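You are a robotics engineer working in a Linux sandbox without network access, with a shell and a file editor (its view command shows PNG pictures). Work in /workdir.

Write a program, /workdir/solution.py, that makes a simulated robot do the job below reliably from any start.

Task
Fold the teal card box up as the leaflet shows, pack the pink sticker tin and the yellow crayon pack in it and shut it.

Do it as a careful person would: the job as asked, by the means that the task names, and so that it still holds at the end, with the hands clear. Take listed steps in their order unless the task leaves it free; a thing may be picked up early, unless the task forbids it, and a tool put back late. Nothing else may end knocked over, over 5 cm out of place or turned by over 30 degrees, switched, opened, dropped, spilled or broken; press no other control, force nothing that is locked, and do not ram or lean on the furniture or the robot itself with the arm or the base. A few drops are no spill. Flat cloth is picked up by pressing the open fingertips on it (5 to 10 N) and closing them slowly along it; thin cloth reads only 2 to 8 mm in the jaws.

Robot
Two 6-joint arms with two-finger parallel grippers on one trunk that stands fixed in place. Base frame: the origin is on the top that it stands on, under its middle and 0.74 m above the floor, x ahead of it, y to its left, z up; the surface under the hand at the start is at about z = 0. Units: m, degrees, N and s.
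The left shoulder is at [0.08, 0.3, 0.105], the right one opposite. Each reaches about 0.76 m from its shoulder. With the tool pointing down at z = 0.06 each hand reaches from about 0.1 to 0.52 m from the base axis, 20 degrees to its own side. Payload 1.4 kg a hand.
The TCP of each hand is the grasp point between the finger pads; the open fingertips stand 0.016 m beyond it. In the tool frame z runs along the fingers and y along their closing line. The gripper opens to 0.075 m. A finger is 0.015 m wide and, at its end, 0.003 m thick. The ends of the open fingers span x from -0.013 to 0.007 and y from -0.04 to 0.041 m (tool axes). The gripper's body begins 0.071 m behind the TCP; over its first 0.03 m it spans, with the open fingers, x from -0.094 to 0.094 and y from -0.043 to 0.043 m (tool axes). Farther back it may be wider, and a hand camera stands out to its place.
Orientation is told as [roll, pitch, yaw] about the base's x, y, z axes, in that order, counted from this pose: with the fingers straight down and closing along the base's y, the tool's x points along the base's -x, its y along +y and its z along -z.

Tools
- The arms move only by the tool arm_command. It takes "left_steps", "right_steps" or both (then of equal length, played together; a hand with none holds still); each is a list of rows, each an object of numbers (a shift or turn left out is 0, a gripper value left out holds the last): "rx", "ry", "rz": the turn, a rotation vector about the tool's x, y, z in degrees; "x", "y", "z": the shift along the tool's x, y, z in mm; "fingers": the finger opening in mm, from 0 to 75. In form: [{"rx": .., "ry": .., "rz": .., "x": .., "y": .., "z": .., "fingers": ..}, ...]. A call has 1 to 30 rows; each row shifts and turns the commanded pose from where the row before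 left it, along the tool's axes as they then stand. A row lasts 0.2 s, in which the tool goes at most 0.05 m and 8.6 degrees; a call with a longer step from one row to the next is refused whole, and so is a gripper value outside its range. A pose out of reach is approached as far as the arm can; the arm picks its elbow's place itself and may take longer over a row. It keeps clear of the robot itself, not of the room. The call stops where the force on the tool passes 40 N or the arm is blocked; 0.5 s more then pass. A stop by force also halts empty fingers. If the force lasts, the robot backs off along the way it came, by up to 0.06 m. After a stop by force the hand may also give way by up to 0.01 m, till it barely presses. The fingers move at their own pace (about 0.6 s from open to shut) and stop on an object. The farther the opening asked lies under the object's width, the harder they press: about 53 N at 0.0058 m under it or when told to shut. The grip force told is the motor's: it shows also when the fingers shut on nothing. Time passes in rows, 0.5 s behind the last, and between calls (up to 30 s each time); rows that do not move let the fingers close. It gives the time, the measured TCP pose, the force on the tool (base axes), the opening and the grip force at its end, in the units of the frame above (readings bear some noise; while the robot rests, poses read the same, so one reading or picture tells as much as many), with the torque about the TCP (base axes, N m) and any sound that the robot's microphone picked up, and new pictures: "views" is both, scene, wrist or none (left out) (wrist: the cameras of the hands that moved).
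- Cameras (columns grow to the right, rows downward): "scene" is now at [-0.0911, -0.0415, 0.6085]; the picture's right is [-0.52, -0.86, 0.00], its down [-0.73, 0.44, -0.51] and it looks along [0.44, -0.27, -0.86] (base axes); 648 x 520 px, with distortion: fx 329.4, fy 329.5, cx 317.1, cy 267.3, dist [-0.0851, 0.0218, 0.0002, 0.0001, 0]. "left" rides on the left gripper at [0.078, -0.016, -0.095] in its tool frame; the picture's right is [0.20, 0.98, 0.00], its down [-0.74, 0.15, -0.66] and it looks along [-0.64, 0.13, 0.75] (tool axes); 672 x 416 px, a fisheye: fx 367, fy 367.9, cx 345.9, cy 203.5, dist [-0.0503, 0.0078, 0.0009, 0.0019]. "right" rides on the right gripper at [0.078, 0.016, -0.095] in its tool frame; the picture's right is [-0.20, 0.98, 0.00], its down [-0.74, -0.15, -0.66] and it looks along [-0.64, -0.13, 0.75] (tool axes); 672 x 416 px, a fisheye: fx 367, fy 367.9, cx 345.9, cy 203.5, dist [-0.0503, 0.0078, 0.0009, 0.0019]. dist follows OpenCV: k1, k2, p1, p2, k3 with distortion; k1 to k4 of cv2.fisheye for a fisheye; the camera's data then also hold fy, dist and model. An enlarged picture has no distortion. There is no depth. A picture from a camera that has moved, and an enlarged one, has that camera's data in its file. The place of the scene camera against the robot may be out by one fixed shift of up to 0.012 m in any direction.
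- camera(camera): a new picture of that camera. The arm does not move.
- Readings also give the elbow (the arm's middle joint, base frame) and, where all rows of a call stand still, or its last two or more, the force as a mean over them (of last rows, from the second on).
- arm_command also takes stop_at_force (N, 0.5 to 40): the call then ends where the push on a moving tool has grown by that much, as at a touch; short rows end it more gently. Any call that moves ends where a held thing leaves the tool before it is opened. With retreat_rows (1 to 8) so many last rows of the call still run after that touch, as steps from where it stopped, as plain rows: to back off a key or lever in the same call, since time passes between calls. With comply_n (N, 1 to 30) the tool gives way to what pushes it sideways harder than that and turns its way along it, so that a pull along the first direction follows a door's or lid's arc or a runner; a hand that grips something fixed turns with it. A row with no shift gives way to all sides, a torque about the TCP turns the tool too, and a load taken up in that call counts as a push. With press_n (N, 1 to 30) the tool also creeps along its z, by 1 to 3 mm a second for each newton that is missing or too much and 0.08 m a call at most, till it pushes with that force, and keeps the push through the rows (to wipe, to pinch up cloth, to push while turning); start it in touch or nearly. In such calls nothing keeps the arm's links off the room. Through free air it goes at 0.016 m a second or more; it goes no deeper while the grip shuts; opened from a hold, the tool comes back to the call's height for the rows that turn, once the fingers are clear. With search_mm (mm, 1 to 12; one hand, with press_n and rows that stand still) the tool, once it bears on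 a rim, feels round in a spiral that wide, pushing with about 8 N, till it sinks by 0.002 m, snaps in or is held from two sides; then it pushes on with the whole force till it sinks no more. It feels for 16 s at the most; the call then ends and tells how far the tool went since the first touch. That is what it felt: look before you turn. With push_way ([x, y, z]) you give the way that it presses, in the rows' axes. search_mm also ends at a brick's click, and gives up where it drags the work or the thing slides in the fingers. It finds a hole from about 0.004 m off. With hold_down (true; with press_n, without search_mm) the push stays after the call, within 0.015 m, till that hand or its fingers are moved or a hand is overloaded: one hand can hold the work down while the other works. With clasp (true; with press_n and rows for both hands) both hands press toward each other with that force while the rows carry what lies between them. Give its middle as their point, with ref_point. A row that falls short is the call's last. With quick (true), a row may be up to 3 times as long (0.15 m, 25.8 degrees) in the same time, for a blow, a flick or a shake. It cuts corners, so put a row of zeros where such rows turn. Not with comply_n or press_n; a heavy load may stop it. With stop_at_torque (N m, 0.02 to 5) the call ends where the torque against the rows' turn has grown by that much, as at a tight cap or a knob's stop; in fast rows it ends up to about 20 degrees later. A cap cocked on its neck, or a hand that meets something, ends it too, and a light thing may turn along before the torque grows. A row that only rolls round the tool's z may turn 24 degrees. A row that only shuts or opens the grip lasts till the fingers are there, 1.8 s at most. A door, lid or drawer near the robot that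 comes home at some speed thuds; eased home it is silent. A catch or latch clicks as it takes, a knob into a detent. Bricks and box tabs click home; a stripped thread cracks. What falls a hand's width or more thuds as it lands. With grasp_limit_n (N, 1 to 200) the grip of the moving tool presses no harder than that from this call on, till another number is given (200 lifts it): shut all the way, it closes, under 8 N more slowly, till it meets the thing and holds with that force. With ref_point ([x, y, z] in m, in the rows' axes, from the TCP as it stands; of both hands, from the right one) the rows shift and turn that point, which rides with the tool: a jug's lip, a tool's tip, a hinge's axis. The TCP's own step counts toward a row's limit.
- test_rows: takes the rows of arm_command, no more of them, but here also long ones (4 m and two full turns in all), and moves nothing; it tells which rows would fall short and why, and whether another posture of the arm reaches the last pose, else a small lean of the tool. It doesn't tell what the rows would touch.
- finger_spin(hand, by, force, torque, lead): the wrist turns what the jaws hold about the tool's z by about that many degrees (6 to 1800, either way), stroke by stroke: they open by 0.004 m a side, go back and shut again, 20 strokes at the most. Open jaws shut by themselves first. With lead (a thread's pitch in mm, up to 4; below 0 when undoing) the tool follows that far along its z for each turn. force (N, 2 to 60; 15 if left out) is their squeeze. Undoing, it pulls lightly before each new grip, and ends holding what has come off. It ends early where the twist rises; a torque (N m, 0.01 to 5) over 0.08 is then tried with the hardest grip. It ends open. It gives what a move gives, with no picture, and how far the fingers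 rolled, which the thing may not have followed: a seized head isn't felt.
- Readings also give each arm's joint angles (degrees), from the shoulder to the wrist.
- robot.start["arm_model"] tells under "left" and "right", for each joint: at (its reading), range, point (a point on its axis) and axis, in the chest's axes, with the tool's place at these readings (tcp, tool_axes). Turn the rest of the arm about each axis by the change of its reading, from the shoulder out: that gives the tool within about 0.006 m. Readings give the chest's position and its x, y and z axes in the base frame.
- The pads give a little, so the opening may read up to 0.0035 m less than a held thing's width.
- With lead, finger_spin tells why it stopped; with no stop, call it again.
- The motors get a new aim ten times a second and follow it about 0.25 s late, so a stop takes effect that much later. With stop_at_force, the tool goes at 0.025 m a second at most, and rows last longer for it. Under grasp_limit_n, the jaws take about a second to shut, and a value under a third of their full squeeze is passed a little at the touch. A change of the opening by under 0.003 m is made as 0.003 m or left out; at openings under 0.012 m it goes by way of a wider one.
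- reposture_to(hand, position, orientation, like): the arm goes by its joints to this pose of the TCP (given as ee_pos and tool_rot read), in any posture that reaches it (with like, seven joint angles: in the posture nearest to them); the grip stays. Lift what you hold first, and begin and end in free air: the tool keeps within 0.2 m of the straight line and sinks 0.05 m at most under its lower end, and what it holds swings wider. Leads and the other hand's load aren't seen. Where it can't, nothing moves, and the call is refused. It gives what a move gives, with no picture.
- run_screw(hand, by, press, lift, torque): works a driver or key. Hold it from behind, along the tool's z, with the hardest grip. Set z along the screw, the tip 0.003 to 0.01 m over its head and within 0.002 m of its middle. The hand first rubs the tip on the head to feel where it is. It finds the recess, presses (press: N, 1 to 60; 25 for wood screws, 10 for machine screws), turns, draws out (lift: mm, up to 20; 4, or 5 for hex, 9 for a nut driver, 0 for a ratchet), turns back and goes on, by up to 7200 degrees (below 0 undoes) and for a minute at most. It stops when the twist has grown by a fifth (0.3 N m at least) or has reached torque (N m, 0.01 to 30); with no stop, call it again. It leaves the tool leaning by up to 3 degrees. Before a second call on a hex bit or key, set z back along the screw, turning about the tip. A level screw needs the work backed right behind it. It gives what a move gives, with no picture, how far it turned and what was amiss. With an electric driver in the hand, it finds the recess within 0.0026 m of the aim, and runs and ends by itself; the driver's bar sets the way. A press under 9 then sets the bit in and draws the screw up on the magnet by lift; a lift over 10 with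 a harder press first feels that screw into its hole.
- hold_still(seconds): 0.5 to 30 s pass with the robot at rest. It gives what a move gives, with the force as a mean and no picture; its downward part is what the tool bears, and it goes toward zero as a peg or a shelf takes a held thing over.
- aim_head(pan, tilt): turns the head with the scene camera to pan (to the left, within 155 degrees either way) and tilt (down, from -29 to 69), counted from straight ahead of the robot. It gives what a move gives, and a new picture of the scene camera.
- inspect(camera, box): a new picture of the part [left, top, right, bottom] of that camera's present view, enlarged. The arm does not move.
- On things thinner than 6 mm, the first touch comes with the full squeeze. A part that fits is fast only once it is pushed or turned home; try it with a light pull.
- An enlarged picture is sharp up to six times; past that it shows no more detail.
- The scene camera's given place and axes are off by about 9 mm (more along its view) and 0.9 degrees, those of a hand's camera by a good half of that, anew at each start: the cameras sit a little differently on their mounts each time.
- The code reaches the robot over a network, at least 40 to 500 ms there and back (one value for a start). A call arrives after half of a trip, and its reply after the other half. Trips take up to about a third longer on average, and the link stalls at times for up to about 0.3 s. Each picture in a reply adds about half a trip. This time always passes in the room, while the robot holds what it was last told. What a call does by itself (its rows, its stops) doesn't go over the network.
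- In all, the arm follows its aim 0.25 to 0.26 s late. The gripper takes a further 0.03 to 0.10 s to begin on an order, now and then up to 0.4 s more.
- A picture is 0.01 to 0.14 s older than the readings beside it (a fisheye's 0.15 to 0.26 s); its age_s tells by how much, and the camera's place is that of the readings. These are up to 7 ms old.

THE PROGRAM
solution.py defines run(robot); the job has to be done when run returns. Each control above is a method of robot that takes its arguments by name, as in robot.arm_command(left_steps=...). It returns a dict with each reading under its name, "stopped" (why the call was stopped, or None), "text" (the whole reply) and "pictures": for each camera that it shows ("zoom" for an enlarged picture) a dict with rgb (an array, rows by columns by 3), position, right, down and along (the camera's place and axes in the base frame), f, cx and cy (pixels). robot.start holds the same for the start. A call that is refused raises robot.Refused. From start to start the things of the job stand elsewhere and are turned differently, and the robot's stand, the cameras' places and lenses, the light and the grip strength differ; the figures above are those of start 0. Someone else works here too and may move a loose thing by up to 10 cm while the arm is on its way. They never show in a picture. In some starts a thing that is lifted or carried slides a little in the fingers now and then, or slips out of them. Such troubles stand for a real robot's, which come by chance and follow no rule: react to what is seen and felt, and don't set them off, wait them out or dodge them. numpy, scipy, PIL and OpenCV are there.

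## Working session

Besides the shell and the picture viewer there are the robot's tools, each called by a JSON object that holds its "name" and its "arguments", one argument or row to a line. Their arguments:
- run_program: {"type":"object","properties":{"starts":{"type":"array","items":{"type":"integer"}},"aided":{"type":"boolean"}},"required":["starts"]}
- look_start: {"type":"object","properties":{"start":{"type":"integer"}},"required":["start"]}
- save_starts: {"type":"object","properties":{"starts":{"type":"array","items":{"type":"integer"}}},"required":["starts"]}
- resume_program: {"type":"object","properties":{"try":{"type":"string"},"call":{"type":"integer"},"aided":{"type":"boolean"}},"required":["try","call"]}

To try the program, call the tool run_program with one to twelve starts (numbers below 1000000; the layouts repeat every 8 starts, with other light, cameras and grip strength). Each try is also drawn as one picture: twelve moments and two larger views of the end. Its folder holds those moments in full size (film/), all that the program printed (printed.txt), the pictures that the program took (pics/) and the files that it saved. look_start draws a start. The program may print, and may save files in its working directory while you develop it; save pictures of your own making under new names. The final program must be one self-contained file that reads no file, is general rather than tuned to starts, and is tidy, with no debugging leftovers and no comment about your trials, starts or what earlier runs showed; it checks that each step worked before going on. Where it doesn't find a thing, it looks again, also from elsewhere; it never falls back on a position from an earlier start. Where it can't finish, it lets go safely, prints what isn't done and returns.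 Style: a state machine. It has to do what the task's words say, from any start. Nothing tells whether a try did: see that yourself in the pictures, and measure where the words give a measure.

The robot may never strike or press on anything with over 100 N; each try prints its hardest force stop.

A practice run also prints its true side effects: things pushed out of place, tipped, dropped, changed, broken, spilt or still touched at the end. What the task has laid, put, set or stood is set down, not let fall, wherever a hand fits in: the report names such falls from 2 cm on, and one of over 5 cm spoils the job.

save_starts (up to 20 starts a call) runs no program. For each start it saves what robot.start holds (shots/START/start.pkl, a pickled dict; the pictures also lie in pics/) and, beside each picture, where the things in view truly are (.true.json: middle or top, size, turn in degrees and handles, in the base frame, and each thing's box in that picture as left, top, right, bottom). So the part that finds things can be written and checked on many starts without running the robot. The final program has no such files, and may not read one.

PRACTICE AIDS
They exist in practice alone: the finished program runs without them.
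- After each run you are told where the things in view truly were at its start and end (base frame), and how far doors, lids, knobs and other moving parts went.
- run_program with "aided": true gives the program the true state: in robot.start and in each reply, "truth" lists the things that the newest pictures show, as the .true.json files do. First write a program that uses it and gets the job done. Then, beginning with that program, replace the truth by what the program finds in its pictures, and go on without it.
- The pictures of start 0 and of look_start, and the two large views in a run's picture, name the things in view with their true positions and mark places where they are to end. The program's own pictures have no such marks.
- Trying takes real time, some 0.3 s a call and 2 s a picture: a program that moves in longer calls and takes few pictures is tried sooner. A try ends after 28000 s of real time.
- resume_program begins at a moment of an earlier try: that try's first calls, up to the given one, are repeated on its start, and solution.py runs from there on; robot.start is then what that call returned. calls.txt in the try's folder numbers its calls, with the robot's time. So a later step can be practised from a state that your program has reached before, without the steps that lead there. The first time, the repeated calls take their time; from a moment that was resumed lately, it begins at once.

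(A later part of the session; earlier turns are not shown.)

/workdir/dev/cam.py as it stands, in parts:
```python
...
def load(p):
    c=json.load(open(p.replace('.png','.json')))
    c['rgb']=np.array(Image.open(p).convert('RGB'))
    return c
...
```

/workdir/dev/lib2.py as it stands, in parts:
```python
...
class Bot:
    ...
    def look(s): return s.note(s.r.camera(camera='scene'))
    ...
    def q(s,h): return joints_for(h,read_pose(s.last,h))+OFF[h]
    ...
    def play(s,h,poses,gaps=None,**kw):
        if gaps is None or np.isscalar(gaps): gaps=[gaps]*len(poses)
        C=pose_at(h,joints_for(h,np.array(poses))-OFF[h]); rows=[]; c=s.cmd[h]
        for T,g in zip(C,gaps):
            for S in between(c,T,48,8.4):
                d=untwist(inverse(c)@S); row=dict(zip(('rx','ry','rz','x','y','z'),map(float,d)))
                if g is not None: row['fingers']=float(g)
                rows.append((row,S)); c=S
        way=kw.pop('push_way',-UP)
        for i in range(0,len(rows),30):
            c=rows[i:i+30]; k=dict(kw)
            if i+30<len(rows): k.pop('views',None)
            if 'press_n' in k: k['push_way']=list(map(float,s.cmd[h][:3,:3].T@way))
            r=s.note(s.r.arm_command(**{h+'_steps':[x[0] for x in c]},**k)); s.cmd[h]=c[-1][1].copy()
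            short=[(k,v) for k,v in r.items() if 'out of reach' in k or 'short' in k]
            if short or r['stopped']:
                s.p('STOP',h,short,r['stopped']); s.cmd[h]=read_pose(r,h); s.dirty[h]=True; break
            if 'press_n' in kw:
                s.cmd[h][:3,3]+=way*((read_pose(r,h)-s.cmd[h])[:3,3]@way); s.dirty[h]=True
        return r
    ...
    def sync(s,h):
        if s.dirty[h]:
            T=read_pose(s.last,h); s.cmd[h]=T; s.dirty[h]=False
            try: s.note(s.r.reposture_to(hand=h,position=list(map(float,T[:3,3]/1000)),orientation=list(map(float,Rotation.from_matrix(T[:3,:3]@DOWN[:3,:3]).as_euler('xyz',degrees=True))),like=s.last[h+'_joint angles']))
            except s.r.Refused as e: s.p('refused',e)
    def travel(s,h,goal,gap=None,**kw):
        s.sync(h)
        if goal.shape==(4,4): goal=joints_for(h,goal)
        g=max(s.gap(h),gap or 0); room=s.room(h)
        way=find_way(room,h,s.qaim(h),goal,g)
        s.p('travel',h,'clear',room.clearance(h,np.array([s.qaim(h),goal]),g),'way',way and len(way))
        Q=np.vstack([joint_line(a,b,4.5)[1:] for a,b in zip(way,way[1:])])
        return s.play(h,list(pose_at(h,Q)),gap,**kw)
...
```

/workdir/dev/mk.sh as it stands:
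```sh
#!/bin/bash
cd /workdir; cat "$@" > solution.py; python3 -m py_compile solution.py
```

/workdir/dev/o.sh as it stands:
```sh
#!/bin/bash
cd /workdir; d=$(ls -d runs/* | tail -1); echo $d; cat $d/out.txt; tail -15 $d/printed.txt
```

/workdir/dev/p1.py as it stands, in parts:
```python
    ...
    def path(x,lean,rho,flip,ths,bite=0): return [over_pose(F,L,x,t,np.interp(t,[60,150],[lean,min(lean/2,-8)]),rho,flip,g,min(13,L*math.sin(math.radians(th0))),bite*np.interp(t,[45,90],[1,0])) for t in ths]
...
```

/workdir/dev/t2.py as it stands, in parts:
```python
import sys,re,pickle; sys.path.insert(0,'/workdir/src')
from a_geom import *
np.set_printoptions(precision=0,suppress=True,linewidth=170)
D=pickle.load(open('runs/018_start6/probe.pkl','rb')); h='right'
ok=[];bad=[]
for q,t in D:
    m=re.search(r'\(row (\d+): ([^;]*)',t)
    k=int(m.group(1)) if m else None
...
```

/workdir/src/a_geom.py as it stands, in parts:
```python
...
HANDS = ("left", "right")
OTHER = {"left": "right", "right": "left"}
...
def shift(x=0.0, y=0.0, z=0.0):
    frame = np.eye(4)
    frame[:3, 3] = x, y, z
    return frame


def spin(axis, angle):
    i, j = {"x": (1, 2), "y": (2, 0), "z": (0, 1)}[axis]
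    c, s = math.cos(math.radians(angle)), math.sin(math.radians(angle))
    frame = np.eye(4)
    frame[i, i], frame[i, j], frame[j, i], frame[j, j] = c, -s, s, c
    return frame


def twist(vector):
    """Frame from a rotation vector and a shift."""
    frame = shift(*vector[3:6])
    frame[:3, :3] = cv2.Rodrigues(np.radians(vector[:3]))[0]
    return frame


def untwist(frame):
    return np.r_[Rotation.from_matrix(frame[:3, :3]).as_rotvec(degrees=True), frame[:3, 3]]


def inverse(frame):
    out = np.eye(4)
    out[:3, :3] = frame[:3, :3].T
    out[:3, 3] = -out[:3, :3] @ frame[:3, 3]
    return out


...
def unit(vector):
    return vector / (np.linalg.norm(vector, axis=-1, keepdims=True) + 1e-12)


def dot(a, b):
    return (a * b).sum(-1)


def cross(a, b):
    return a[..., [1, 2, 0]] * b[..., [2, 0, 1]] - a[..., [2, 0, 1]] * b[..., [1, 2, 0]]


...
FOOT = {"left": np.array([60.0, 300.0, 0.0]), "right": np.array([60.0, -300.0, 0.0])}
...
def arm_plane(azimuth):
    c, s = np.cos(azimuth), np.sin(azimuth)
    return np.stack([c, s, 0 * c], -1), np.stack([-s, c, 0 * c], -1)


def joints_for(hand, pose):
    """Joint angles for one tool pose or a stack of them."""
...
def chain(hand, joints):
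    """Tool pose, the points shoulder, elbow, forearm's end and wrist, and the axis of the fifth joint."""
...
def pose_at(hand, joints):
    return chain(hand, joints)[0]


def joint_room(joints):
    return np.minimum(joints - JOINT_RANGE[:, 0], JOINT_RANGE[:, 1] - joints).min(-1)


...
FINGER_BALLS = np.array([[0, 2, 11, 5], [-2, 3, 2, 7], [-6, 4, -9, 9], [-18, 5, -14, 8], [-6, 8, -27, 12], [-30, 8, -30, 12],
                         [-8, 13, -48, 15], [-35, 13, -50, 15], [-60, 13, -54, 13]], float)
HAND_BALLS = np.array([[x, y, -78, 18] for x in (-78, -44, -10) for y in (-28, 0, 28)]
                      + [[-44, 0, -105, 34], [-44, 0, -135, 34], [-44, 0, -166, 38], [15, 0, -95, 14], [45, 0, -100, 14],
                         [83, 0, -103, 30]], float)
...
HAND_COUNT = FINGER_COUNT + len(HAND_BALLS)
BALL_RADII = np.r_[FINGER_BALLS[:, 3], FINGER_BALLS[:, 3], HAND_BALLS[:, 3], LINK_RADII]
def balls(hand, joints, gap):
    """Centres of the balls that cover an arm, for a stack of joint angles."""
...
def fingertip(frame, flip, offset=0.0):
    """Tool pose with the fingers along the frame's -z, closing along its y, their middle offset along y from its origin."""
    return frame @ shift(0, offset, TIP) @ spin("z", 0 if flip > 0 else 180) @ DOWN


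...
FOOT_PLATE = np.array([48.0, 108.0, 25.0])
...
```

```bash
/workdir/dev/o.sh
```

```text
runs/020_start6
travel left clear [18.3 62.5] way 2
drag 25 right [0. 0. 3.]
travel right clear [20.6 29.9] way 3
down r tip [-2.9 -0.3  3.3] lag [-2.9 -0.3  0. ] rot [ 0.2 -0.   0.1] F [-0.3  0.6  8.8] gap 74.8 0 box [217, -122, 2] 0.0 0 rs=80 rbe=-4 rfe=-4 lbe=1
dragged r tip [1.1 7.2 3.3] lag [-10.9  -4.8  -0. ] rot [-0.6  1.9  1.2] F [-2.9 -2.5  4.5] gap 74.8 0 box [263, -72, 2] 0.0 0 rs=80 rbe=-4 lbe=1 rfe=-4
up r tip [ 7.6 11.8 29.9] lag [-0.2  0.2 -0.3] rot [-0.   0.   0.1] F [-0.7  0.4 -0.7] gap 74.8 0 box [264, -71, 2] 0.0 0 rs=80 rbe=-4 rfe=-4 lbe=1
works 5 [(26, 'l', (-1, 0)), (58, 'r', (1, 0)), (45, 'l', (-1, 40)), (29, 'r', (1, -40))]
travel right clear [26.9 62.5] way 2
travel left clear [62.5 33.5] way 2
pinch l tip [ 1. 28. -1.] lag [ 0.9 -0.4 -0.1] rot [0.1 0.3 0.3] F [-1.2  2.3 17.7] gap 70.0 16 box [264, -71, 2] 0.0 0 lbe=1 rs=80 rbe=-4 rfe=-4
roll l tip [ 2.3 26.2 14.6] lag [2.3 1.9 0.5] rot [0.9 0.2 0.6] F [-2.7 -4.1 18.5] gap 58.5 0 box [264, -70, 2] 0.0 0 ls=12 lbe=1 rs=80 rbe=-4 rfe=-4
SET l tip [ 0.6 27.6 32.2] lag [-0.1  0.  -0.2] rot [ 0.1 -0.1  0.1] F [ 1.5  0.6 -0.5] gap 74.5 0 box [264, -70, 2] 0.0 0 ls=12 lbe=1 rs=80 rfe=-4 rbe=-4
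works 124 [(25, 'r', (0, -15, 0, 1)), (25, 'r', (-30, -15, 0, 1)), (16, 'r', (0, -30, -25, 1)), (32, 'r', (0, -15, -12, 1))]
chosen 12.934066676185694 right (0, -30, -25, 1) [15.5 21.5 17. ] [50. 65.  3.]
travel right clear [ 62.5 -15.7] way 4
STOP right [('right hand out of reach, approached as far as the arm can', 'row 5 (row 5: the arm would meet the other arm; short by 0.01 m and 2.0 degrees)')] None
travel left clear [10.1  8. ] way 3
hold l tip [49.6 63.2 -0.9] lag [-0.3 -1.9 -0.1] rot [-0.4 -0.1 -0.1] F [ 0.3 -1.  17.2] gap 0.0 36 box [264, -70, 2] 0.0 0 rbe=-4 rs=67 rfe=-4 lbe=1 ls=12
STOP right [('right hand out of reach, approached as far as the arm can', "row 17 (row 17: the arm would meet the robot's body; short by 0.004 m and 1.0 degrees)")] None
start r tip [ 0.2 30.3 20. ] lag [0. 0. 0.] rot [0. 0. 0.] F [-1.9 -0.6  2.4] gap 49.6 0 box [264, -70, 2] 0.0 0 rbe=-4 rs=67 lbe=1 rfe=-4
STOP right [('right hand out of reach, approached as far as the arm can', "row 1 (row 1: the arm would meet the robot's body; short by 0.009 m and 1.0 degrees)")] None
over r tip [-0.2 29.6 19.4] lag [0. 0. 0.] rot [0. 0. 0.] F [-0.8  0.7  6.5] gap 49.6 0 box [264, -70, 2] 0.0 0 rbe=-4 rs=67 lbe=1 rfe=-4
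STOP right [('right hand out of reach, approached as far as the arm can', "row 1 (row 1: the arm would meet the robot's body; short by 0.0 m and 0.0 degrees)")] None
press r tip [-0.2 29.6 19.4] lag [0. 0. 0.] rot [0. 0. 0.] F [-0.   0.8  5.5] gap 49.6 0 box [264, -70, 2] 0.0 0 rbe=-4 rs=67 lbe=1 rfe=-4
waited r tip [-0.2 29.4 19.4] lag [-0.  -0.2 -0. ] rot [ 0.  0. -0.] F [-0.8  0.8  6. ] gap 49.6 0 box [264, -70, 2] 0.0 0 rbe=-4 rs=67 lbe=1 rfe=-4
SET r tip [-1.   2.3 81.5] lag [ 0.1  0.2 -0.2] rot [-0. -0.  0.] F [0.3 0.5 0.4] gap 49.6 0 box [264, -70, 2] 0.0 0 rbe=-4 rs=67 ls=7 lbe=1 rfe=-4
works 15 [(3, 'r', (0, -1, 18)), (3, 'r', (30, 1, 18)), (0, 'r', (15, -1, 18)), (-4, 'r', (15, 1, 18))]
chosen -26.457947276351206 right (0, -1, 18) [ 3.2 59.7 15.9] [-30.  60.   3.]
travel right clear [33.2  1.2] way 3
STOP right [('right hand out of reach, approached as far as the arm can', 'row 12 (row 12: the arm would meet the other arm; short by 0.008 m and 1.0 degrees)')] None
travel left clear [  9.9 -11.5] way 5
STOP left [('left hand out of reach, approached as far as the arm can', 'row 9 (row 9: the arm would meet the other arm; short by 0.019 m and 7.0 degrees)')] None
STOP left [('left hand out of reach, approached as far as the arm can', 'row 1 (row 1: the arm would meet the other arm; short by 0.007 m and 5.0 degrees)')] None
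STOP left [('left hand out of reach, approached as far as the arm can', "row 1 (row 1: the arm would meet the robot's body; short by 0.0 m and 0.0 degrees)")] None
hold l tip [-10.8  56.9  19.9] lag [0. 0. 0.] rot [0. 0. 0.] F [ 0.8 -0.6  0.1] gap 0.0 36 box [264, -70, 2] 0.0 0 rbe=-4 rs=67 lbe=1 ls=7 rfe=-4
STOP right [('right hand out of reach, approached as far as the arm can', 'row 1 (row 1: the arm would meet the other arm; short by 0.019 m and 3.0 degrees)')] None
start r tip [ 26.4 -91.9 114.3] lag [0. 0. 0.] rot [0. 0. 0.] F [-0.6 -0.6 -0.3] gap 0.0 41 box [264, -70, 2] 0.0 0 rbe=-4 rs=67 lbe=1 ls=7 rfe=-4
STOP right [('right hand out of reach, approached as far as the arm can', 'row 1 (row 1: the arm would meet the other arm; short by 0.044 m and 8.0 degrees)')] None
half r tip [ 26.4 -91.8 114.3] lag [0. 0. 0.] rot [0. 0. 0.] F [-0.8 -0.8  0.2] gap 0.0 40 box [264, -70, 2] 0.0 0 rbe=-4 rs=67 lbe=1 ls=7 rfe=-4
STOP right [('right hand out of reach, approached as far as the arm can', 'row 1 (row 1: the arm would meet the other arm; short by 0.032 m and 8.0 degrees)')] None
round r tip [ 26.1 -92.9 114.4] lag [0. 0. 0.] rot [0. 0. 0.] F [ 0.3 -0.3 -0.7] gap 38.1 0 box [264, -70, 2] 0.0 0 rbe=-4 rs=67 lbe=1 ls=7 rfe=-4
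STOP right [] stopped in row 16 (left hand): the arm was blocked (forearm on the other arm); the commanded pose is now the measured one
squeezed r tip [ 30.8 -91.4  86.2] lag [0. 0. 0.] rot [0. 0. 0.] F [-0.5  2.1  3.2] gap 25.5 0 box [264, -70, 2] 0.0 0 rfe=-4 rbe=-4 rs=67 lbe=1 ls=7
STOP right [] stopped in row 2 (left hand): the arm was blocked (forearm on the other arm); the commanded pose is now the measured one
opened r tip [ 34.8 -90.4  86.2] lag [0. 0. 0.] rot [0. 0. 0.] F [-0.9 -1.7 -0.7] gap 12.2 0 box [263, -68, 2] 0.0 0 rfe=-4 rbe=-4 rs=67 lbe=1 ls=7
SET r tip [ 32.1 -92.7 123.3] lag [-2.7 -2.3 -2.9] rot [-0.7  0.9 -0. ] F [-1.7 -0.7 -1.2] gap 12.2 0 box [263, -68, 2] 0.0 0 rbe=-4 rs=67 lbe=1 rfe=-4 ls=7
refused it found no way there; nothing moved
```

View /workdir/runs/020_start6/film.png

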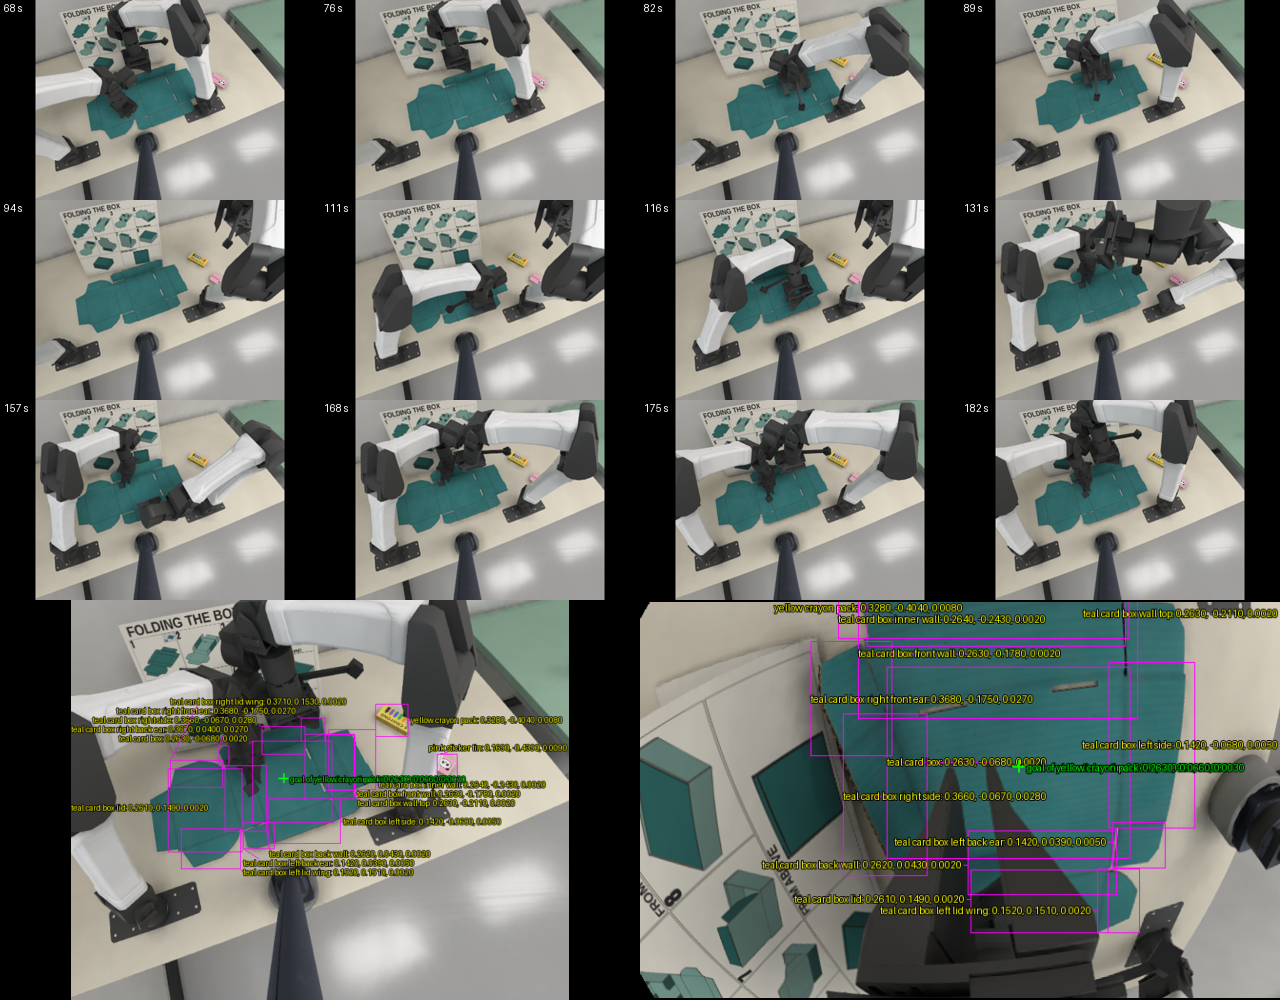

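```bash
cd /workdir && cat > dev/e11.py <<'E'
def run(robot):
    b=Bot(robot); b.look(); rng=np.random.default_rng(1); out=[]
    for h,s in(('left',1),('right',-1)): b.travel(h,fingertip(shift(240,s*210,130)@spin('z',90-s*120)@spin('y',10),1),50); b.dirty[h]=True; b.sync(h)
    def rnd(h,x,y):
        while 1:
            T=fingertip(shift(rng.uniform(*x),rng.uniform(*y),rng.uniform(3,110))@spin('x',rng.normal(0,20))@spin('y',rng.normal(0,20))@spin('z',rng.uniform(0,360)),1)
            if joint_room(joints_for(h,T))>4: return T
    def rows(h,P): return [dict(zip(('rx','ry','rz','x','y','z'),map(float,untwist(inverse(a)@c)))) for a,c in zip([b.cmd[h]]+P,P)]
    def line(h,T):
        d=untwist(inverse(b.cmd[h])@T); P=[b.cmd[h]@twist(d*t) for t in np.linspace(0,1,80)]; q=joints_for(h,np.array(P))
        return (P,q) if joint_room(q).min()>3 and np.abs(np.diff(q,axis=0)).max()<8 else None
    def cl(h,q,o=None):
        B=balls(h,q,50)
        if o is None:
            f=np.linalg.norm(np.maximum(np.abs(B[:,:HAND_COUNT]-FOOT[h])-FOOT_PLATE,0),axis=-1)-BALL_RADII[:HAND_COUNT]
            own=(np.linalg.norm(B[:,:HAND_COUNT,None]-B[:,None,HAND_COUNT:HAND_COUNT+5],axis=-1)-BALL_RADII[:HAND_COUNT,None]).min(-1)-56
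            return np.minimum(np.minimum(f.min(1),own.min(1)),(np.hypot(B[...,0],B[...,1])-BALL_RADII).min(1)-36)
        A=balls(OTHER[h],o,50); return (np.linalg.norm(A[:,:,None]-B[:,None],axis=-1)-BALL_RADII-BALL_RADII[:,None]).min((1,2))
    n=0
    while n<1800:
        if n%2:
            h=HANDS[n//2%2]; s=1 if h=='left' else -1
            L=line(h,rnd(h,(20,220),sorted((-s*60,s*330))))
            if L is None: continue
            c=cl(h,L[1]); 
            if c.min()>5 or cl(h,L[1],joints_for(OTHER[h],b.cmd[OTHER[h]])[None].repeat(80,0)).min()<40: continue
            L={h:L}
        else:
            x,y=rng.uniform(130,380),rng.uniform(-150,150)
            L={h:line(h,rnd(h,(x-90,x+90),(y-90+s*40,y+90+s*40))) for h,s in(('left',1),('right',-1))}
            if None in L.values(): continue
            c=cl('left',L['left'][1],L['right'][1])
            if c.min()>-5 or min(cl(h,L[h][1]).min() for h in HANDS)<30: continue
        k=max(1,int(np.argmax(c<55))); e=int(np.argmax(c<-45)) or 79; idx=np.unique(np.linspace(k,e,29).round().astype(int))
        r=robot.test_rows(**{h+'_steps':rows(h,[L[h][0][i] for i in idx]) for h in L}); out.append(({h:L[h][1][idx] for h in L},r['text'])); n+=1
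    pickle.dump(out,open('probe.pkl','wb'))
E
python3 - <<'E'
s=open('/workdir/dev/lib2.py').read()
s=s.replace("s.dirty[h]=True; break","s.dirty[h]=True\n                if not getattr(s,'lenient',0): raise RuntimeError('stopped')\n                break")
open('/workdir/dev/lib2.py','w').write(s)
E
dev/mk.sh src/a_geom.py dev/lib2.py dev/e11.py
```

```text
(no output)
```

{"name": "run_program", "arguments": {
  "starts": [6],
  "aided": true
}}

```text
start 6: the program crashed; ended at 9 s after 4 calls; force stops 0; side effects: none; picture: runs/021_start6/film.png
truly, at the start (base frame, m): teal card box middle [0.214, -0.122, 0.002], turned 1.0 degrees; pink sticker tin middle [0.169, -0.439, 0.009], turned 30.0 degrees; teal card box inside top [0.214, -0.12, 0.003], turned 1.0 degrees; yellow crayon pack middle [0.328, -0.404, 0.008], turned 32.0 degrees; teal card box right lid wing middle [0.321, 0.099, 0.002], turned to 0.0 degrees (shut 90.0, open 0.0); teal card box lid flap middle [0.211, 0.196, 0.002], turned to 0.0 degrees (shut 90.0, open 0.0); teal card box lid middle [0.212, 0.095, 0.002], turned to 0.0 degrees (shut 90.0, open 0.0); teal card box right back ear middle [0.334, -0.013, 0.002], turned to 0.0 degrees (shut 90.0, open 0.0); card box leaflet middle [0.515, -0.027, 0.133], turned -98.0 degrees; teal card box left lid wing middle [0.102, 0.097, 0.002], turned to 0.0 degrees (shut 90.0, open 0.0); teal card box back wall middle [0.213, -0.011, 0.002], turned to -0.0 degrees (shut 90.0, open 0.0); teal card box inner wall middle [0.216, -0.297, 0.002], turned to -0.0 degrees (shut 90.0, open 0.0); teal card box wall top middle [0.216, -0.265, 0.002], turned to -0.0 degrees (shut 90.0, open 0.0); teal card box left front ear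 middle [0.095, -0.231, 0.002], turned to -0.0 degrees (shut 90.0, open 0.0); teal card box right side middle [0.335, -0.12, 0.002], turned to -0.0 degrees (shut 90.0, open 0.0); teal card box front wall middle [0.215, -0.232, 0.002], turned to -0.0 degrees (shut 90.0, open 0.0)
truly, at the end (base frame, m): teal card box middle [0.214, -0.122, 0.002], turned 1.0 degrees; pink sticker tin middle [0.169, -0.439, 0.009], turned 30.0 degrees; teal card box inside top [0.214, -0.12, 0.003], turned 1.0 degrees; yellow crayon pack middle [0.328, -0.404, 0.008], turned 32.0 degrees; teal card box lid flap middle [0.211, 0.196, 0.002], turned to 0.0 degrees (shut 90.0, open 0.0); teal card box wall top middle [0.216, -0.265, 0.002], turned to -0.0 degrees (shut 90.0, open 0.0); teal card box front wall middle [0.215, -0.232, 0.002], turned to -0.0 degrees (shut 90.0, open 0.0); teal card box right front ear middle [0.336, -0.228, 0.002], turned to -0.0 degrees (shut 90.0, open 0.0); teal card box inner wall middle [0.216, -0.297, 0.002], turned to -0.0 degrees (shut 90.0, open 0.0); teal card box lid middle [0.212, 0.095, 0.002], turned to 0.0 degrees (shut 90.0, open 0.0); teal card box right lid wing middle [0.321, 0.099, 0.002], turned to 0.0 degrees (shut 90.0, open 0.0); teal card box right side middle [0.335, -0.12, 0.002], turned to -0.0 degrees (shut 90.0, open 0.0); teal card box left lid wing middle [0.102, 0.097, 0.002], turned to 0.0 degrees (shut 90.0, open 0.0); teal card box left front ear middle [0.095, -0.231, 0.002], turned to -0.0 degrees (shut 90.0, open 0.0); teal card box back wall middle [0.213, -0.011, 0.002], turned to -0.0 degrees (shut 90.0, open 0.0); teal card box left side middle [0.094, -0.123, 0.002], turned to 0.0 degrees (shut 90.0, open 0.0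)
truly, parts that move: teal card box right lid wing turns from 90 (shut) to 0 (open) degrees: 0 at the start, 0 to 0 on the way, 0 at the end; teal card box lid flap turns from 90 (shut) to 0 (open) degrees: 0 at the start, 0 to 0 on the way, 0 at the end; teal card box lid turns from 90 (shut) to 0 (open) degrees: 0 at the start, 0 to 0 on the way, 0 at the end; teal card box right back ear turns from 90 (shut) to 0 (open) degrees: 0 at the start, 0 to 0 on the way, 0 at the end; teal card box left lid wing turns from 90 (shut) to 0 (open) degrees: 0 at the start, 0 to 0 on the way, 0 at the end; teal card box back wall turns from 90 (shut) to 0 (open) degrees: -0 at the start, -0 to -0 on the way, -0 at the end; teal card box inner wall turns from 90 (shut) to 0 (open) degrees: -0 at the start, -0 to -0 on the way, -0 at the end; teal card box wall top turns from 90 (shut) to 0 (open) degrees: -0 at the start, -0 to -0 on the way, -0 at the end
Traceback (most recent call last):
  File "solution.py", line 415, in run
    for h,s in(('left',1),('right',-1)): b.travel(h,fingertip(shift(240,s*210,130)@spin('z',90-s*120)@spin('y',10),1),50); b.dirty[h]=True; b.sync(h)
                                         ~~~~~~~~^^^^^^^^^^^^^^^^^^^^^^^^^^^^^^^^^^^^^^^^^^^^^^^^^^^^^^^^^^^^^^^^^^^^^^^^
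  File "solution.py", line 402, in travel
    return s.play(h,list(pose_at(h,Q)),gap,**kw)
           ~~~~~~^^^^^^^^^^^^^^^^^^^^^^^^^^^^^^^
  File "solution.py", line 380, in play
    if not getattr(s,'lenient',0): raise RuntimeError('stopped')
                                   ^^^^^^^^^^^^^^^^^^^^^^^^^^^^^
RuntimeError: stopped
```

```bash
/workdir/dev/o.sh; cd /workdir; python3 - <<'E'
import pickle,glob,re,collections
D=pickle.load(open(sorted(glob.glob('runs/*/probe.pkl'))[-1],'rb'))
print(collections.Counter(tuple(re.findall(r'(\w+) hand would[^(]*\(row \d+: ([^;]*)',t)) for q,t in D).most_common(20))
E
```

```text
runs/021_start6
travel left clear [36.   1.6] way 2
travel right clear [  45.1 -283. ] way 2
STOP right [('right hand out of reach, approached as far as the arm can', 'row 24 (row 24: joint 6 at its end (1 is at the shoulder); short by 0.011 m and 5.0 degrees)')] None
Traceback (most recent call last):
  File "solution.py", line 415, in run
    for h,s in(('left',1),('right',-1)): b.travel(h,fingertip(shift(240,s*210,130)@spin('z',90-s*120)@spin('y',10),1),50); b.dirty[h]=True; b.sync(h)
                                         ~~~~~~~~^^^^^^^^^^^^^^^^^^^^^^^^^^^^^^^^^^^^^^^^^^^^^^^^^^^^^^^^^^^^^^^^^^^^^^^^
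  File "solution.py", line 402, in travel
    return s.play(h,list(pose_at(h,Q)),gap,**kw)
           ~~~~~~^^^^^^^^^^^^^^^^^^^^^^^^^^^^^^^
  File "solution.py", line 380, in play
    if not getattr(s,'lenient',0): raise RuntimeError('stopped')
                                   ^^^^^^^^^^^^^^^^^^^^^^^^^^^^^
RuntimeError: stopped
[((('right', "the arm would meet the robot's body"),), 195), ((), 65)]
```

```bash
cd /workdir && sed -i "s|b.travel(h,fingertip(shift(240,s\*210,130)@spin('z',90-s\*120)@spin('y',10),1),50)|b.travel(h,np.array([-s*28,-8,108,68,0,0.]),50)|" dev/e11.py && dev/mk.sh src/a_geom.py dev/lib2.py dev/e11.py; python3 -c "
import sys; sys.path.insert(0,'src')
from a_geom import *
print(pose_at('left',np.array([-28,-8,108,68,0,0.])).round(2))"
```

```text
[[-8.6000e-01  4.7000e-01  1.8000e-01  2.7346e+02]
 [ 4.6000e-01  8.8000e-01 -1.0000e-01  1.8650e+02]
 [-2.1000e-01  0.0000e+00 -9.8000e-01  1.3865e+02]
 [ 0.0000e+00  0.0000e+00  0.0000e+00  1.0000e+00]]
```

{"name": "run_program", "arguments": {
  "starts": [6],
  "aided": true
}}

```text
start 6: the program ran to its end; ended at 131 s after 1806 calls; force stops 0; side effects: none; picture: runs/022_start6/film.png
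truly, at the start (base frame, m): teal card box middle [0.214, -0.122, 0.002], turned 1.0 degrees; pink sticker tin middle [0.169, -0.439, 0.009], turned 30.0 degrees; teal card box inside top [0.214, -0.12, 0.003], turned 1.0 degrees; yellow crayon pack middle [0.328, -0.404, 0.008], turned 32.0 degrees; teal card box right lid wing middle [0.321, 0.099, 0.002], turned to 0.0 degrees (shut 90.0, open 0.0); teal card box lid flap middle [0.211, 0.196, 0.002], turned to 0.0 degrees (shut 90.0, open 0.0); teal card box lid middle [0.212, 0.095, 0.002], turned to 0.0 degrees (shut 90.0, open 0.0); teal card box right back ear middle [0.334, -0.013, 0.002], turned to 0.0 degrees (shut 90.0, open 0.0); card box leaflet middle [0.515, -0.027, 0.133], turned -98.0 degrees; teal card box left lid wing middle [0.102, 0.097, 0.002], turned to 0.0 degrees (shut 90.0, open 0.0); teal card box back wall middle [0.213, -0.011, 0.002], turned to -0.0 degrees (shut 90.0, open 0.0); teal card box inner wall middle [0.216, -0.297, 0.002], turned to -0.0 degrees (shut 90.0, open 0.0); teal card box wall top middle [0.216, -0.265, 0.002], turned to -0.0 degrees (shut 90.0, open 0.0); teal card box left front ear middle [0.095, -0.231, 0.002], turned to -0.0 degrees (shut 90.0, open 0.0); teal card box right side middle [0.335, -0.12, 0.002], turned to -0.0 degrees (shut 90.0, open 0.0); teal card box front wall middle [0.215, -0.232, 0.002], turned to -0.0 degrees (shut 90.0, open 0.0)
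truly, at the end (base frame, m): teal card box middle [0.214, -0.122, 0.002], turned 1.0 degrees; pink sticker tin middle [0.169, -0.439, 0.009], turned 30.0 degrees; teal card box inside top [0.214, -0.12, 0.003], turned 1.0 degrees; yellow crayon pack middle [0.328, -0.404, 0.008], turned 32.0 degrees; teal card box lid flap middle [0.211, 0.196, 0.002], turned to 0.0 degrees (shut 90.0, open 0.0); teal card box front wall middle [0.215, -0.232, 0.002], turned to -0.0 degrees (shut 90.0, open 0.0); teal card box right front ear middle [0.336, -0.228, 0.002], turned to -0.0 degrees (shut 90.0, open 0.0); teal card box right side middle [0.335, -0.12, 0.002], turned to -0.0 degrees (shut 90.0, open 0.0); teal card box right lid wing middle [0.321, 0.099, 0.002], turned to 0.0 degrees (shut 90.0, open 0.0); teal card box wall top middle [0.216, -0.265, 0.002], turned to -0.0 degrees (shut 90.0, open 0.0); teal card box lid middle [0.212, 0.095, 0.002], turned to 0.0 degrees (shut 90.0, open 0.0); teal card box inner wall middle [0.216, -0.297, 0.002], turned to -0.0 degrees (shut 90.0, open 0.0); teal card box left front ear middle [0.095, -0.231, 0.002], turned to -0.0 degrees (shut 90.0, open 0.0); teal card box right back ear middle [0.334, -0.013, 0.002], turned to 0.0 degrees (shut 90.0, open 0.0); teal card box back wall middle [0.213, -0.011, 0.002], turned to -0.0 degrees (shut 90.0, open 0.0); teal card box left side middle [0.094, -0.123, 0.002], turned to 0.0 degrees (shut 90.0, open 0.0)
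truly, parts that move: teal card box right lid wing turns from 90 (shut) to 0 (open) degrees: 0 at the start, 0 to 0 on the way, 0 at the end; teal card box lid flap turns from 90 (shut) to 0 (open) degrees: 0 at the start, 0 to 0 on the way, 0 at the end; teal card box lid turns from 90 (shut) to 0 (open) degrees: 0 at the start, 0 to 0 on the way, 0 at the end; teal card box right back ear turns from 90 (shut) to 0 (open) degrees: 0 at the start, 0 to 0 on the way, 0 at the end; teal card box left lid wing turns from 90 (shut) to 0 (open) degrees: 0 at the start, 0 to 0 on the way, 0 at the end; teal card box back wall turns from 90 (shut) to 0 (open) degrees: -0 at the start, -0 to -0 on the way, -0 at the end; teal card box inner wall turns from 90 (shut) to 0 (open) degrees: -0 at the start, -0 to -0 on the way, -0 at the end; teal card box wall top turns from 90 (shut) to 0 (open) degrees: -0 at the start, -0 to -0 on the way, -0 at the end
```

```bash
/workdir/dev/o.sh; cd /workdir; python3 - <<'E'
import pickle,glob,re,collections
D=pickle.load(open(sorted(glob.glob('runs/*/probe.pkl'))[-1],'rb'))
print(collections.Counter(tuple(re.findall(r'(\w+) hand would[^(]*\(row \d+: ([^;]*)',t)) for q,t in D).most_common(20))
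E
```

```text
runs/022_start6
travel left clear [36.  48.8] way 2
travel right clear [45.1 48.8] way 2
[((), 1025), ((('right', "the arm would meet the robot's body"),), 262), ((('left', "the arm would meet the robot's body"),), 258), ((('right', 'the arm would meet the other arm'),), 114), ((('left', 'the arm would meet the other arm'),), 113), ((('left', 'the arm would meet the other arm'), ('right', 'the arm would meet the other arm')), 28)]
```

```bash
cd /workdir && cat > dev/t3.py <<'E'
import sys,re,pickle; sys.path.insert(0,'/workdir/src')
from a_geom import *
from scipy.optimize import minimize
np.set_printoptions(precision=0,suppress=True,linewidth=170)
D=pickle.load(open('runs/022_start6/probe.pkl','rb'))+[({'right':q},t) for q,t in pickle.load(open('runs/018_start6/probe.pkl','rb'))]
S1=[];S2=[]
for Q,t in D:
    ks=[int(k) for k in re.findall(r'\(row (\d+):',t)]; k=min(ks) if ks else None; n=len(list(Q.values())[0])
    if k==1: continue
    idx=[(k-2,1),(k-1,-1)]+[(i,1) for i in range(k-5,-1,-5)][:1] if k else [(i,1) for i in range(n-1,8,-4)]
    for i,y in idx:
        if len(Q)==1:
            (h,q),=Q.items(); S1.append((q[i]*([-1,1,1,1,-1,-1] if h=='left' else 1),y))
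        elif not(k and 'other' not in t): S2.append((Q['left'][i],Q['right'][i],y))
def frames(h,q):
    T,P,n=chain(h,q); out,side=arm_plane(np.radians(q[:,0])); F=[]
    for i in range(3):
        a=unit(P[:,i+1]-P[:,i]); f=np.zeros((len(q),3,4)); f[...,0]=a; f[...,1]=cross(side,a); f[...,2]=side; f[...,3]=P[:,i]; F.append(f)
    if h=='left':
        T=T@np.diag([1,-1,1,1.])
    F.append(T[:,:3]); return np.stack(F,1)
fing=FINGER_BALLS+[0,25,0,0]
B0=[[0,a,0,0,42] for a in(0,55,110,165,220)]+[[0,264,0,0,48]]+[[1,a,b,0,38] for a,b in((40,-45),(90,-38),(140,-28),(195,-14),(252,0))]+[[2,35,0,0,36],[2,74,-40,0,36],[2,74,-65,0,26],[2,37,-35,0,34]]
B0+=[[3,*b] for b in HAND_BALLS]+[[3,*b] for b in fing]+[[3,*b*[1,-1,1,1]] for b in fing]
B0=np.array(B0,float); fr=B0[:,0].astype(int); X0=B0[:,1:]; nb=len(B0); hand=np.where(fr>=2)[0]
free=np.ones((nb,4)); free[fr<3,2]=0; free[-18:]=0
q1=np.array([s[0] for s in S1]); y1=np.array([s[1] for s in S1]); F1=frames('right',q1)[:,fr]
FL=frames('left',np.array([s[0] for s in S2]))[:,fr]; FR=frames('right',np.array([s[1] for s in S2]))[:,fr]; y2=np.array([s[2] for s in S2])
G0=np.array([30,0,0,0,42,104,22,0,0,45,45.])  # mast r, x, y, lean, plate half xyz, margin own, margin other, foot column r, z
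def cen(F,X): return np.einsum('nbij,bj->nbi',F[...,:3],X[:,:3])+F[...,3]
def d1(X,G,C=None):
    C=cen(F1,X) if C is None else C; r=X[:,3]
    m=np.hypot(C[...,0]-G[1]-G[3]*C[...,2]/300,C[...,1]-G[2])-G[0]-r
    p=np.linalg.norm(np.maximum(np.abs(C[:,hand]-FOOT['right'])-G[4:7],0),axis=-1)-r[hand]
    c=np.linalg.norm(C[:,hand]-FOOT['right']-[0,0,G[10]],axis=-1)-r[hand]-G[9]
    o=(np.linalg.norm(C[:,hand,None]-C[:,None,:5],axis=-1)-r[hand,None]-r[:5]-G[7]).reshape(len(C),-1)
    return np.concatenate([m,p,c,o],1)
def d2(X,G,A=None,B=None):
    A=cen(FL,X) if A is None else A; B=cen(FR,X) if B is None else B
    return (np.sqrt(np.maximum(dot(A,A)[:,:,None]+dot(B,B)[:,None]-2*A@B.transpose(0,2,1),1))-X[:,3,None]-X[:,3]-G[8]).reshape(len(A),-1)
def rep(X,G):
    for n,d,y in(('body',d1(X,G).min(1),y1),('arms',d2(X,G).min(1),y2)): print(n,'bad',np.percentile(d[y<0],[5,25,50,75,95,99,100]),'ok',np.percentile(d[y>0],[0,1,5,25]),len(y))
rep(X0,G0)
X=X0.copy(); G=G0.copy(); mX=0;mG=0;vX=0;vG=0; nh=len(hand)
for it in range(260):
    gX=np.zeros_like(X); gG=np.zeros_like(G); C=cen(F1,X); d=d1(X,G,C); k=d.argmin(1); v=d.min(1); w=-y1*np.where(y1<0,2.5,1)/(1+np.exp(np.clip(y1*v/2,-30,30)))
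    for n in np.where(np.abs(w)>.02)[0]:
        j=k[n]; W=w[n]
        if j<nb:
            b=j; c=C[n,b]; e=unit(np.array([c[0]-G[1]-G[3]*c[2]/300,c[1]-G[2],0])); gG[0]-=W; gG[1]-=W*e[0]; gG[3]-=W*e[0]*c[2]/300
        elif j<nb+nh:
            b=hand[j-nb]; c=C[n,b]-FOOT['right']; e=unit(np.maximum(np.abs(c)-G[4:7],0)); gG[4:7]-=W*e; e=e*np.sign(c)
        elif j<nb+2*nh:
            b=hand[j-nb-nh]; e=unit(C[n,b]-FOOT['right']-[0,0,G[10]]); gG[9]-=W; gG[10]-=W*e[2]
        else:
            b,a=divmod(j-nb-2*nh,5); b=hand[b]; e=unit(C[n,b]-C[n,a]); gX[a,:3]-=W*F1[n,a,:,:3].T@e; gX[a,3]-=W; gG[7]-=W
        gX[b,:3]+=W*F1[n,b,:,:3].T@e; gX[b,3]-=W
    A=cen(FL,X);B=cen(FR,X); d=d2(X,G,A,B); k=d.argmin(1); v=d.min(1); w=-y2*np.where(y2<0,2.5,1)/(1+np.exp(np.clip(y2*v/2,-30,30)))
    for n in np.where(np.abs(w)>.02)[0]:
        a,b=divmod(k[n],nb); e=unit(A[n,a]-B[n,b]); W=w[n]
        gX[a,:3]+=W*FL[n,a,:,:3].T@e; gX[b,:3]-=W*FR[n,b,:,:3].T@e; gX[a,3]-=W; gX[b,3]-=W; gG[8]-=W
    gX=(gX+.04*(X-X0))*free; gG+=.02*(G-G0); lr=.8*(1-it/270)
    mX=.8*mX+.2*gX; vX=.95*vX+.05*gX**2; mG=.8*mG+.2*gG; vG=.95*vG+.05*gG**2
    X-=lr*mX/(np.sqrt(vX)+.3); G-=lr*mG/(np.sqrt(vG)+.3)
rep(X,G); print(G)
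for f,a,b in list(zip(fr,X,X0))[:-18]: print(f,a,b)
pickle.dump((fr,X,G),open('/tmp/balls.pkl','wb'))
E
time python3 dev/t3.py
```

```text
body bad [-38. -22.  -9.   2.  12.  21.  31.] ok [-53. -40. -25.  -1.] 4194
arms bad [-25.  -6.   4.  11.  20.  25.  28.] ok [-60. -52. -47. -31.] 3704
body bad [-21.  -9.  -5.  -1.   4.  15.  20.] ok [-31. -13.  -3.   8.] 4194
arms bad [-6.  2.  8. 14. 28. 40. 46.] ok [-17.  -8.  -3.   3.] 3704
[ 21.  21.   0. -81.  39. 109.  57.   5. -20.  43.  45.]
0 [-13.  -4.   0.  42.] [ 0.  0.  0. 42.]
0 [33. -8.  0. 45.] [55.  0.  0. 42.]
0 [ 95. -11.   0.  38.] [110.   0.   0.  42.]
0 [161.  -2.   0.  36.] [165.   0.   0.  42.]
0 [221.  -3.   0.  36.] [220.   0.   0.  42.]
0 [264.  -0.   0.  47.] [264.   0.   0.  48.]
1 [ 40. -45.   0.  38.] [ 40. -45.   0.  38.]
1 [ 87. -39.   0.  37.] [ 90. -38.   0.  38.]
1 [148. -30.   0.  23.] [140. -28.   0.  38.]
1 [188. -49.   0.  43.] [195. -14.   0.  38.]
1 [247. -14.   0.  14.] [252.   0.   0.  38.]
2 [23. -7.  0. 14.] [35.  0.  0. 36.]
2 [ 63. -52.   0.  15.] [ 74. -40.   0.  36.]
2 [113. -98.   0.  21.] [ 74. -65.   0.  26.]
2 [ 46. -37.   0.   5.] [ 37. -35.   0.  34.]
3 [-98. -33. -58.  15.] [-78. -28. -78.  18.]
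3 [ -98.  -10. -120.   16.] [-78.   0. -78.  18.]
3 [-87.  48. -86.  18.] [-78.  28. -78.  18.]
3 [-39. -42. -89.  10.] [-44. -28. -78.  18.]
3 [-42.  -1. -78.   5.] [-44.   0. -78.  18.]
3 [-48.  15. -67.   8.] [-44.  28. -78.  18.]
3 [-15. -46. -84.   6.] [-10. -28. -78.  18.]
3 [-10.   0. -82.   4.] [-10.   0. -78.  18.]
3 [-16.  23. -68.  11.] [-10.  28. -78.  18.]
3 [  10.   19. -120.   16.] [ -44.    0. -105.   34.]
3 [ -37.   -7. -142.    4.] [ -44.    0. -135.   34.]
3 [ -40.   -7. -175.    5.] [ -44.    0. -166.   38.]
3 [ 24.  41. -84.  13.] [ 15.   0. -95.  14.]
3 [  66.   -2. -109.   10.] [  45.    0. -100.   14.]
3 [  88.   20. -105.   16.] [  83.    0. -103.   30.]
real	0m58.773s
user	0m48.572s
sys	0m9.827s
```

```bash
cd /workdir && python3 - <<'E'
s=open('dev/t3.py').read()
s=s.replace("free=np.ones((nb,4)); free[fr<3,2]=0; free[-18:]=0","free=np.zeros((nb,4)); free[:-18,3]=1; free[(fr==1)|(fr==2),:2]=.3")
s=s.replace("G0=np.array([30,0,0,0,42,104,22,0,0,45,45.])","G0=np.array([35,0,0,-30,42,104,40,10,20,45,45.])").replace("range(260)","range(110)").replace("it/270","it/115").replace("lr=.8","lr=.6")
s+='''
d=d2(X,G); v=d.min(1); k=d.argmin(1)
print([(int(v[i]),*map(int,divmod(k[i],nb))) for i in np.argsort(-v) if y2[i]<0][:40])
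print([(int(v[i]),*map(int,divmod(k[i],nb))) for i in np.argsort(v) if y2[i]>0][:40])
d=d1(X,G); v=d.min(1); k=d.argmin(1)
def nm(j): return ('m',int(j)) if j<nb else ('p',int(hand[j-nb])) if j<nb+nh else ('c',int(hand[j-nb-nh])) if j<nb+2*nh else ('o',int(hand[(j-nb-2*nh)//5]),int((j-nb-2*nh)%5))
print([(int(v[i]),*nm(k[i])) for i in np.argsort(-v) if y1[i]<0][:40])
'''
open('dev/t3.py','w').write(s)
E
time python3 dev/t3.py
```

```text
body bad [-36. -22. -13.  -6.   4.  13.  17.] ok [-48. -33. -23.  -4.] 4194
arms bad [-45. -26. -16.  -9.  -0.   5.   8.] ok [-80. -72. -67. -51.] 3704
body bad [-19. -10.  -6.  -1.   7.  15.  21.] ok [-24. -13.  -6.   7.] 4194
arms bad [-3. 13. 29. 42. 57. 64. 65.] ok [-22. -15. -10.   0.] 3704
[ 43.  -1.   0. -52.  42. 121.  56.   8.  -9.  44.  45.]
0 [ 0.  0.  0. 42.] [ 0.  0.  0. 42.]
0 [55.  0.  0. 40.] [55.  0.  0. 42.]
0 [110.   0.   0.  34.] [110.   0.   0.  42.]
0 [165.   0.   0.  42.] [165.   0.   0.  42.]
0 [220.   0.   0.  26.] [220.   0.   0.  42.]
0 [264.   0.   0.  40.] [264.   0.   0.  48.]
1 [ 40. -45.   0.  38.] [ 40. -45.   0.  38.]
1 [ 88. -42.   0.  30.] [ 90. -38.   0.  38.]
1 [146. -41.   0.  17.] [140. -28.   0.  38.]
1 [202. -23.   0.  22.] [195. -14.   0.  38.]
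1 [237. -14.   0.  23.] [252.   0.   0.  38.]
2 [32.  5.  0. 14.] [35.  0.  0. 36.]
2 [ 67. -27.   0.  20.] [ 74. -40.   0.  36.]
2 [ 76. -53.   0.  12.] [ 74. -65.   0.  26.]
2 [ 61. -23.   0.  16.] [ 37. -35.   0.  34.]
3 [-78. -28. -78.   9.] [-78. -28. -78.  18.]
3 [-78.   0. -78.  -3.] [-78.   0. -78.  18.]
3 [-78.  28. -78.  19.] [-78.  28. -78.  18.]
3 [-44. -28. -78.  -1.] [-44. -28. -78.  18.]
3 [-44.   0. -78.  -6.] [-44.   0. -78.  18.]
3 [-44.  28. -78.  -2.] [-44.  28. -78.  18.]
3 [-10. -28. -78.   4.] [-10. -28. -78.  18.]
3 [-10.   0. -78.  -3.] [-10.   0. -78.  18.]
3 [-10.  28. -78.   0.] [-10.  28. -78.  18.]
3 [ -44.    0. -105.    7.] [ -44.    0. -105.   34.]
3 [ -44.    0. -135.    7.] [ -44.    0. -135.   34.]
3 [ -44.    0. -166.   13.] [ -44.    0. -166.   38.]
3 [ 15.   0. -95.  -1.] [ 15.   0. -95.  14.]
3 [  45.    0. -100.   -7.] [  45.    0. -100.   14.]
3 [  83.    0. -103.   12.] [  83.    0. -103.   30.]
[(64, 17, 17), (64, 13, 12), (63, 13, 29), (63, 35, 36), (63, 13, 13), (61, 47, 17), (60, 15, 17), (60, 35, 37), (59, 47, 17), (58, 17, 17), (58, 29, 13), (58, 13, 29), (57, 13, 13), (57, 17, 36), (54, 15, 37), (54, 13, 12), (54, 47, 23), (54, 36, 47), (53, 17, 17), (53, 15, 17), (52, 17, 17), (52, 13, 12), (51, 36, 17), (51, 38, 13), (50, 17, 38), (50, 37, 17), (50, 12, 13), (50, 17, 13), (49, 17, 37), (49, 13, 17), (49, 17, 17), (49, 17, 17), (48, 47, 15), (48, 37, 36), (48, 15, 37), (48, 17, 17), (48, 17, 13), (48, 29, 13), (48, 17, 17), (47, 17, 17)]
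[(-21, 17, 17), (-21, 17, 37), (-20, 37, 17), (-19, 17, 36), (-19, 17, 17), (-19, 17, 45), (-18, 36, 17), (-18, 17, 38), (-18, 37, 17), (-17, 44, 17), (-17, 37, 37), (-17, 46, 45), (-17, 17, 38), (-17, 36, 38), (-17, 37, 17), (-16, 36, 46), (-16, 35, 37), (-16, 17, 17), (-16, 36, 17), (-16, 17, 47), (-16, 38, 17), (-16, 17, 17), (-16, 36, 46), (-16, 17, 17), (-16, 17, 46), (-16, 38, 45), (-15, 17, 17), (-15, 17, 17), (-15, 43, 17), (-15, 43, 17), (-15, 38, 17), (-14, 17, 46), (-14, 34, 45), (-14, 35, 46), (-14, 29, 17), (-14, 43, 17), (-14, 45, 43), (-14, 37, 44), (-14, 17, 13), (-14, 37, 17)]
[(20, 'o', 29, 0), (18, 'o', 29, 1), (17, 'o', 29, 0), (17, 'o', 29, 0), (17, 'o', 29, 1), (15, 'o', 29, 0), (15, 'm', 12), (14, 'm', 30), (14, 'o', 29, 1), (14, 'm', 29), (13, 'o', 29, 1), (13, 'o', 29, 0), (13, 'o', 29, 1), (13, 'm', 29), (13, 'o', 29, 0), (13, 'm', 17), (12, 'm', 30), (11, 'o', 29, 1), (11, 'o', 29, 1), (11, 'o', 29, 1), (10, 'p', 34), (10, 'm', 39), (10, 'o', 29, 0), (10, 'p', 31), (10, 'm', 29), (10, 'm', 36), (10, 'm', 29), (10, 'o', 29, 0), (9, 'o', 29, 0), (9, 'm', 39), (8, 'o', 29, 1), (8, 'o', 29, 1), (8, 'm', 31), (7, 'm', 30), (7, 'o', 29, 1), (7, 'm', 17), (7, 'p', 39), (7, 'o', 29, 1), (7, 'o', 47, 0), (7, 'o', 46, 0)]
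real	0m25.112s
user	0m21.161s
sys	0m4.024s
```

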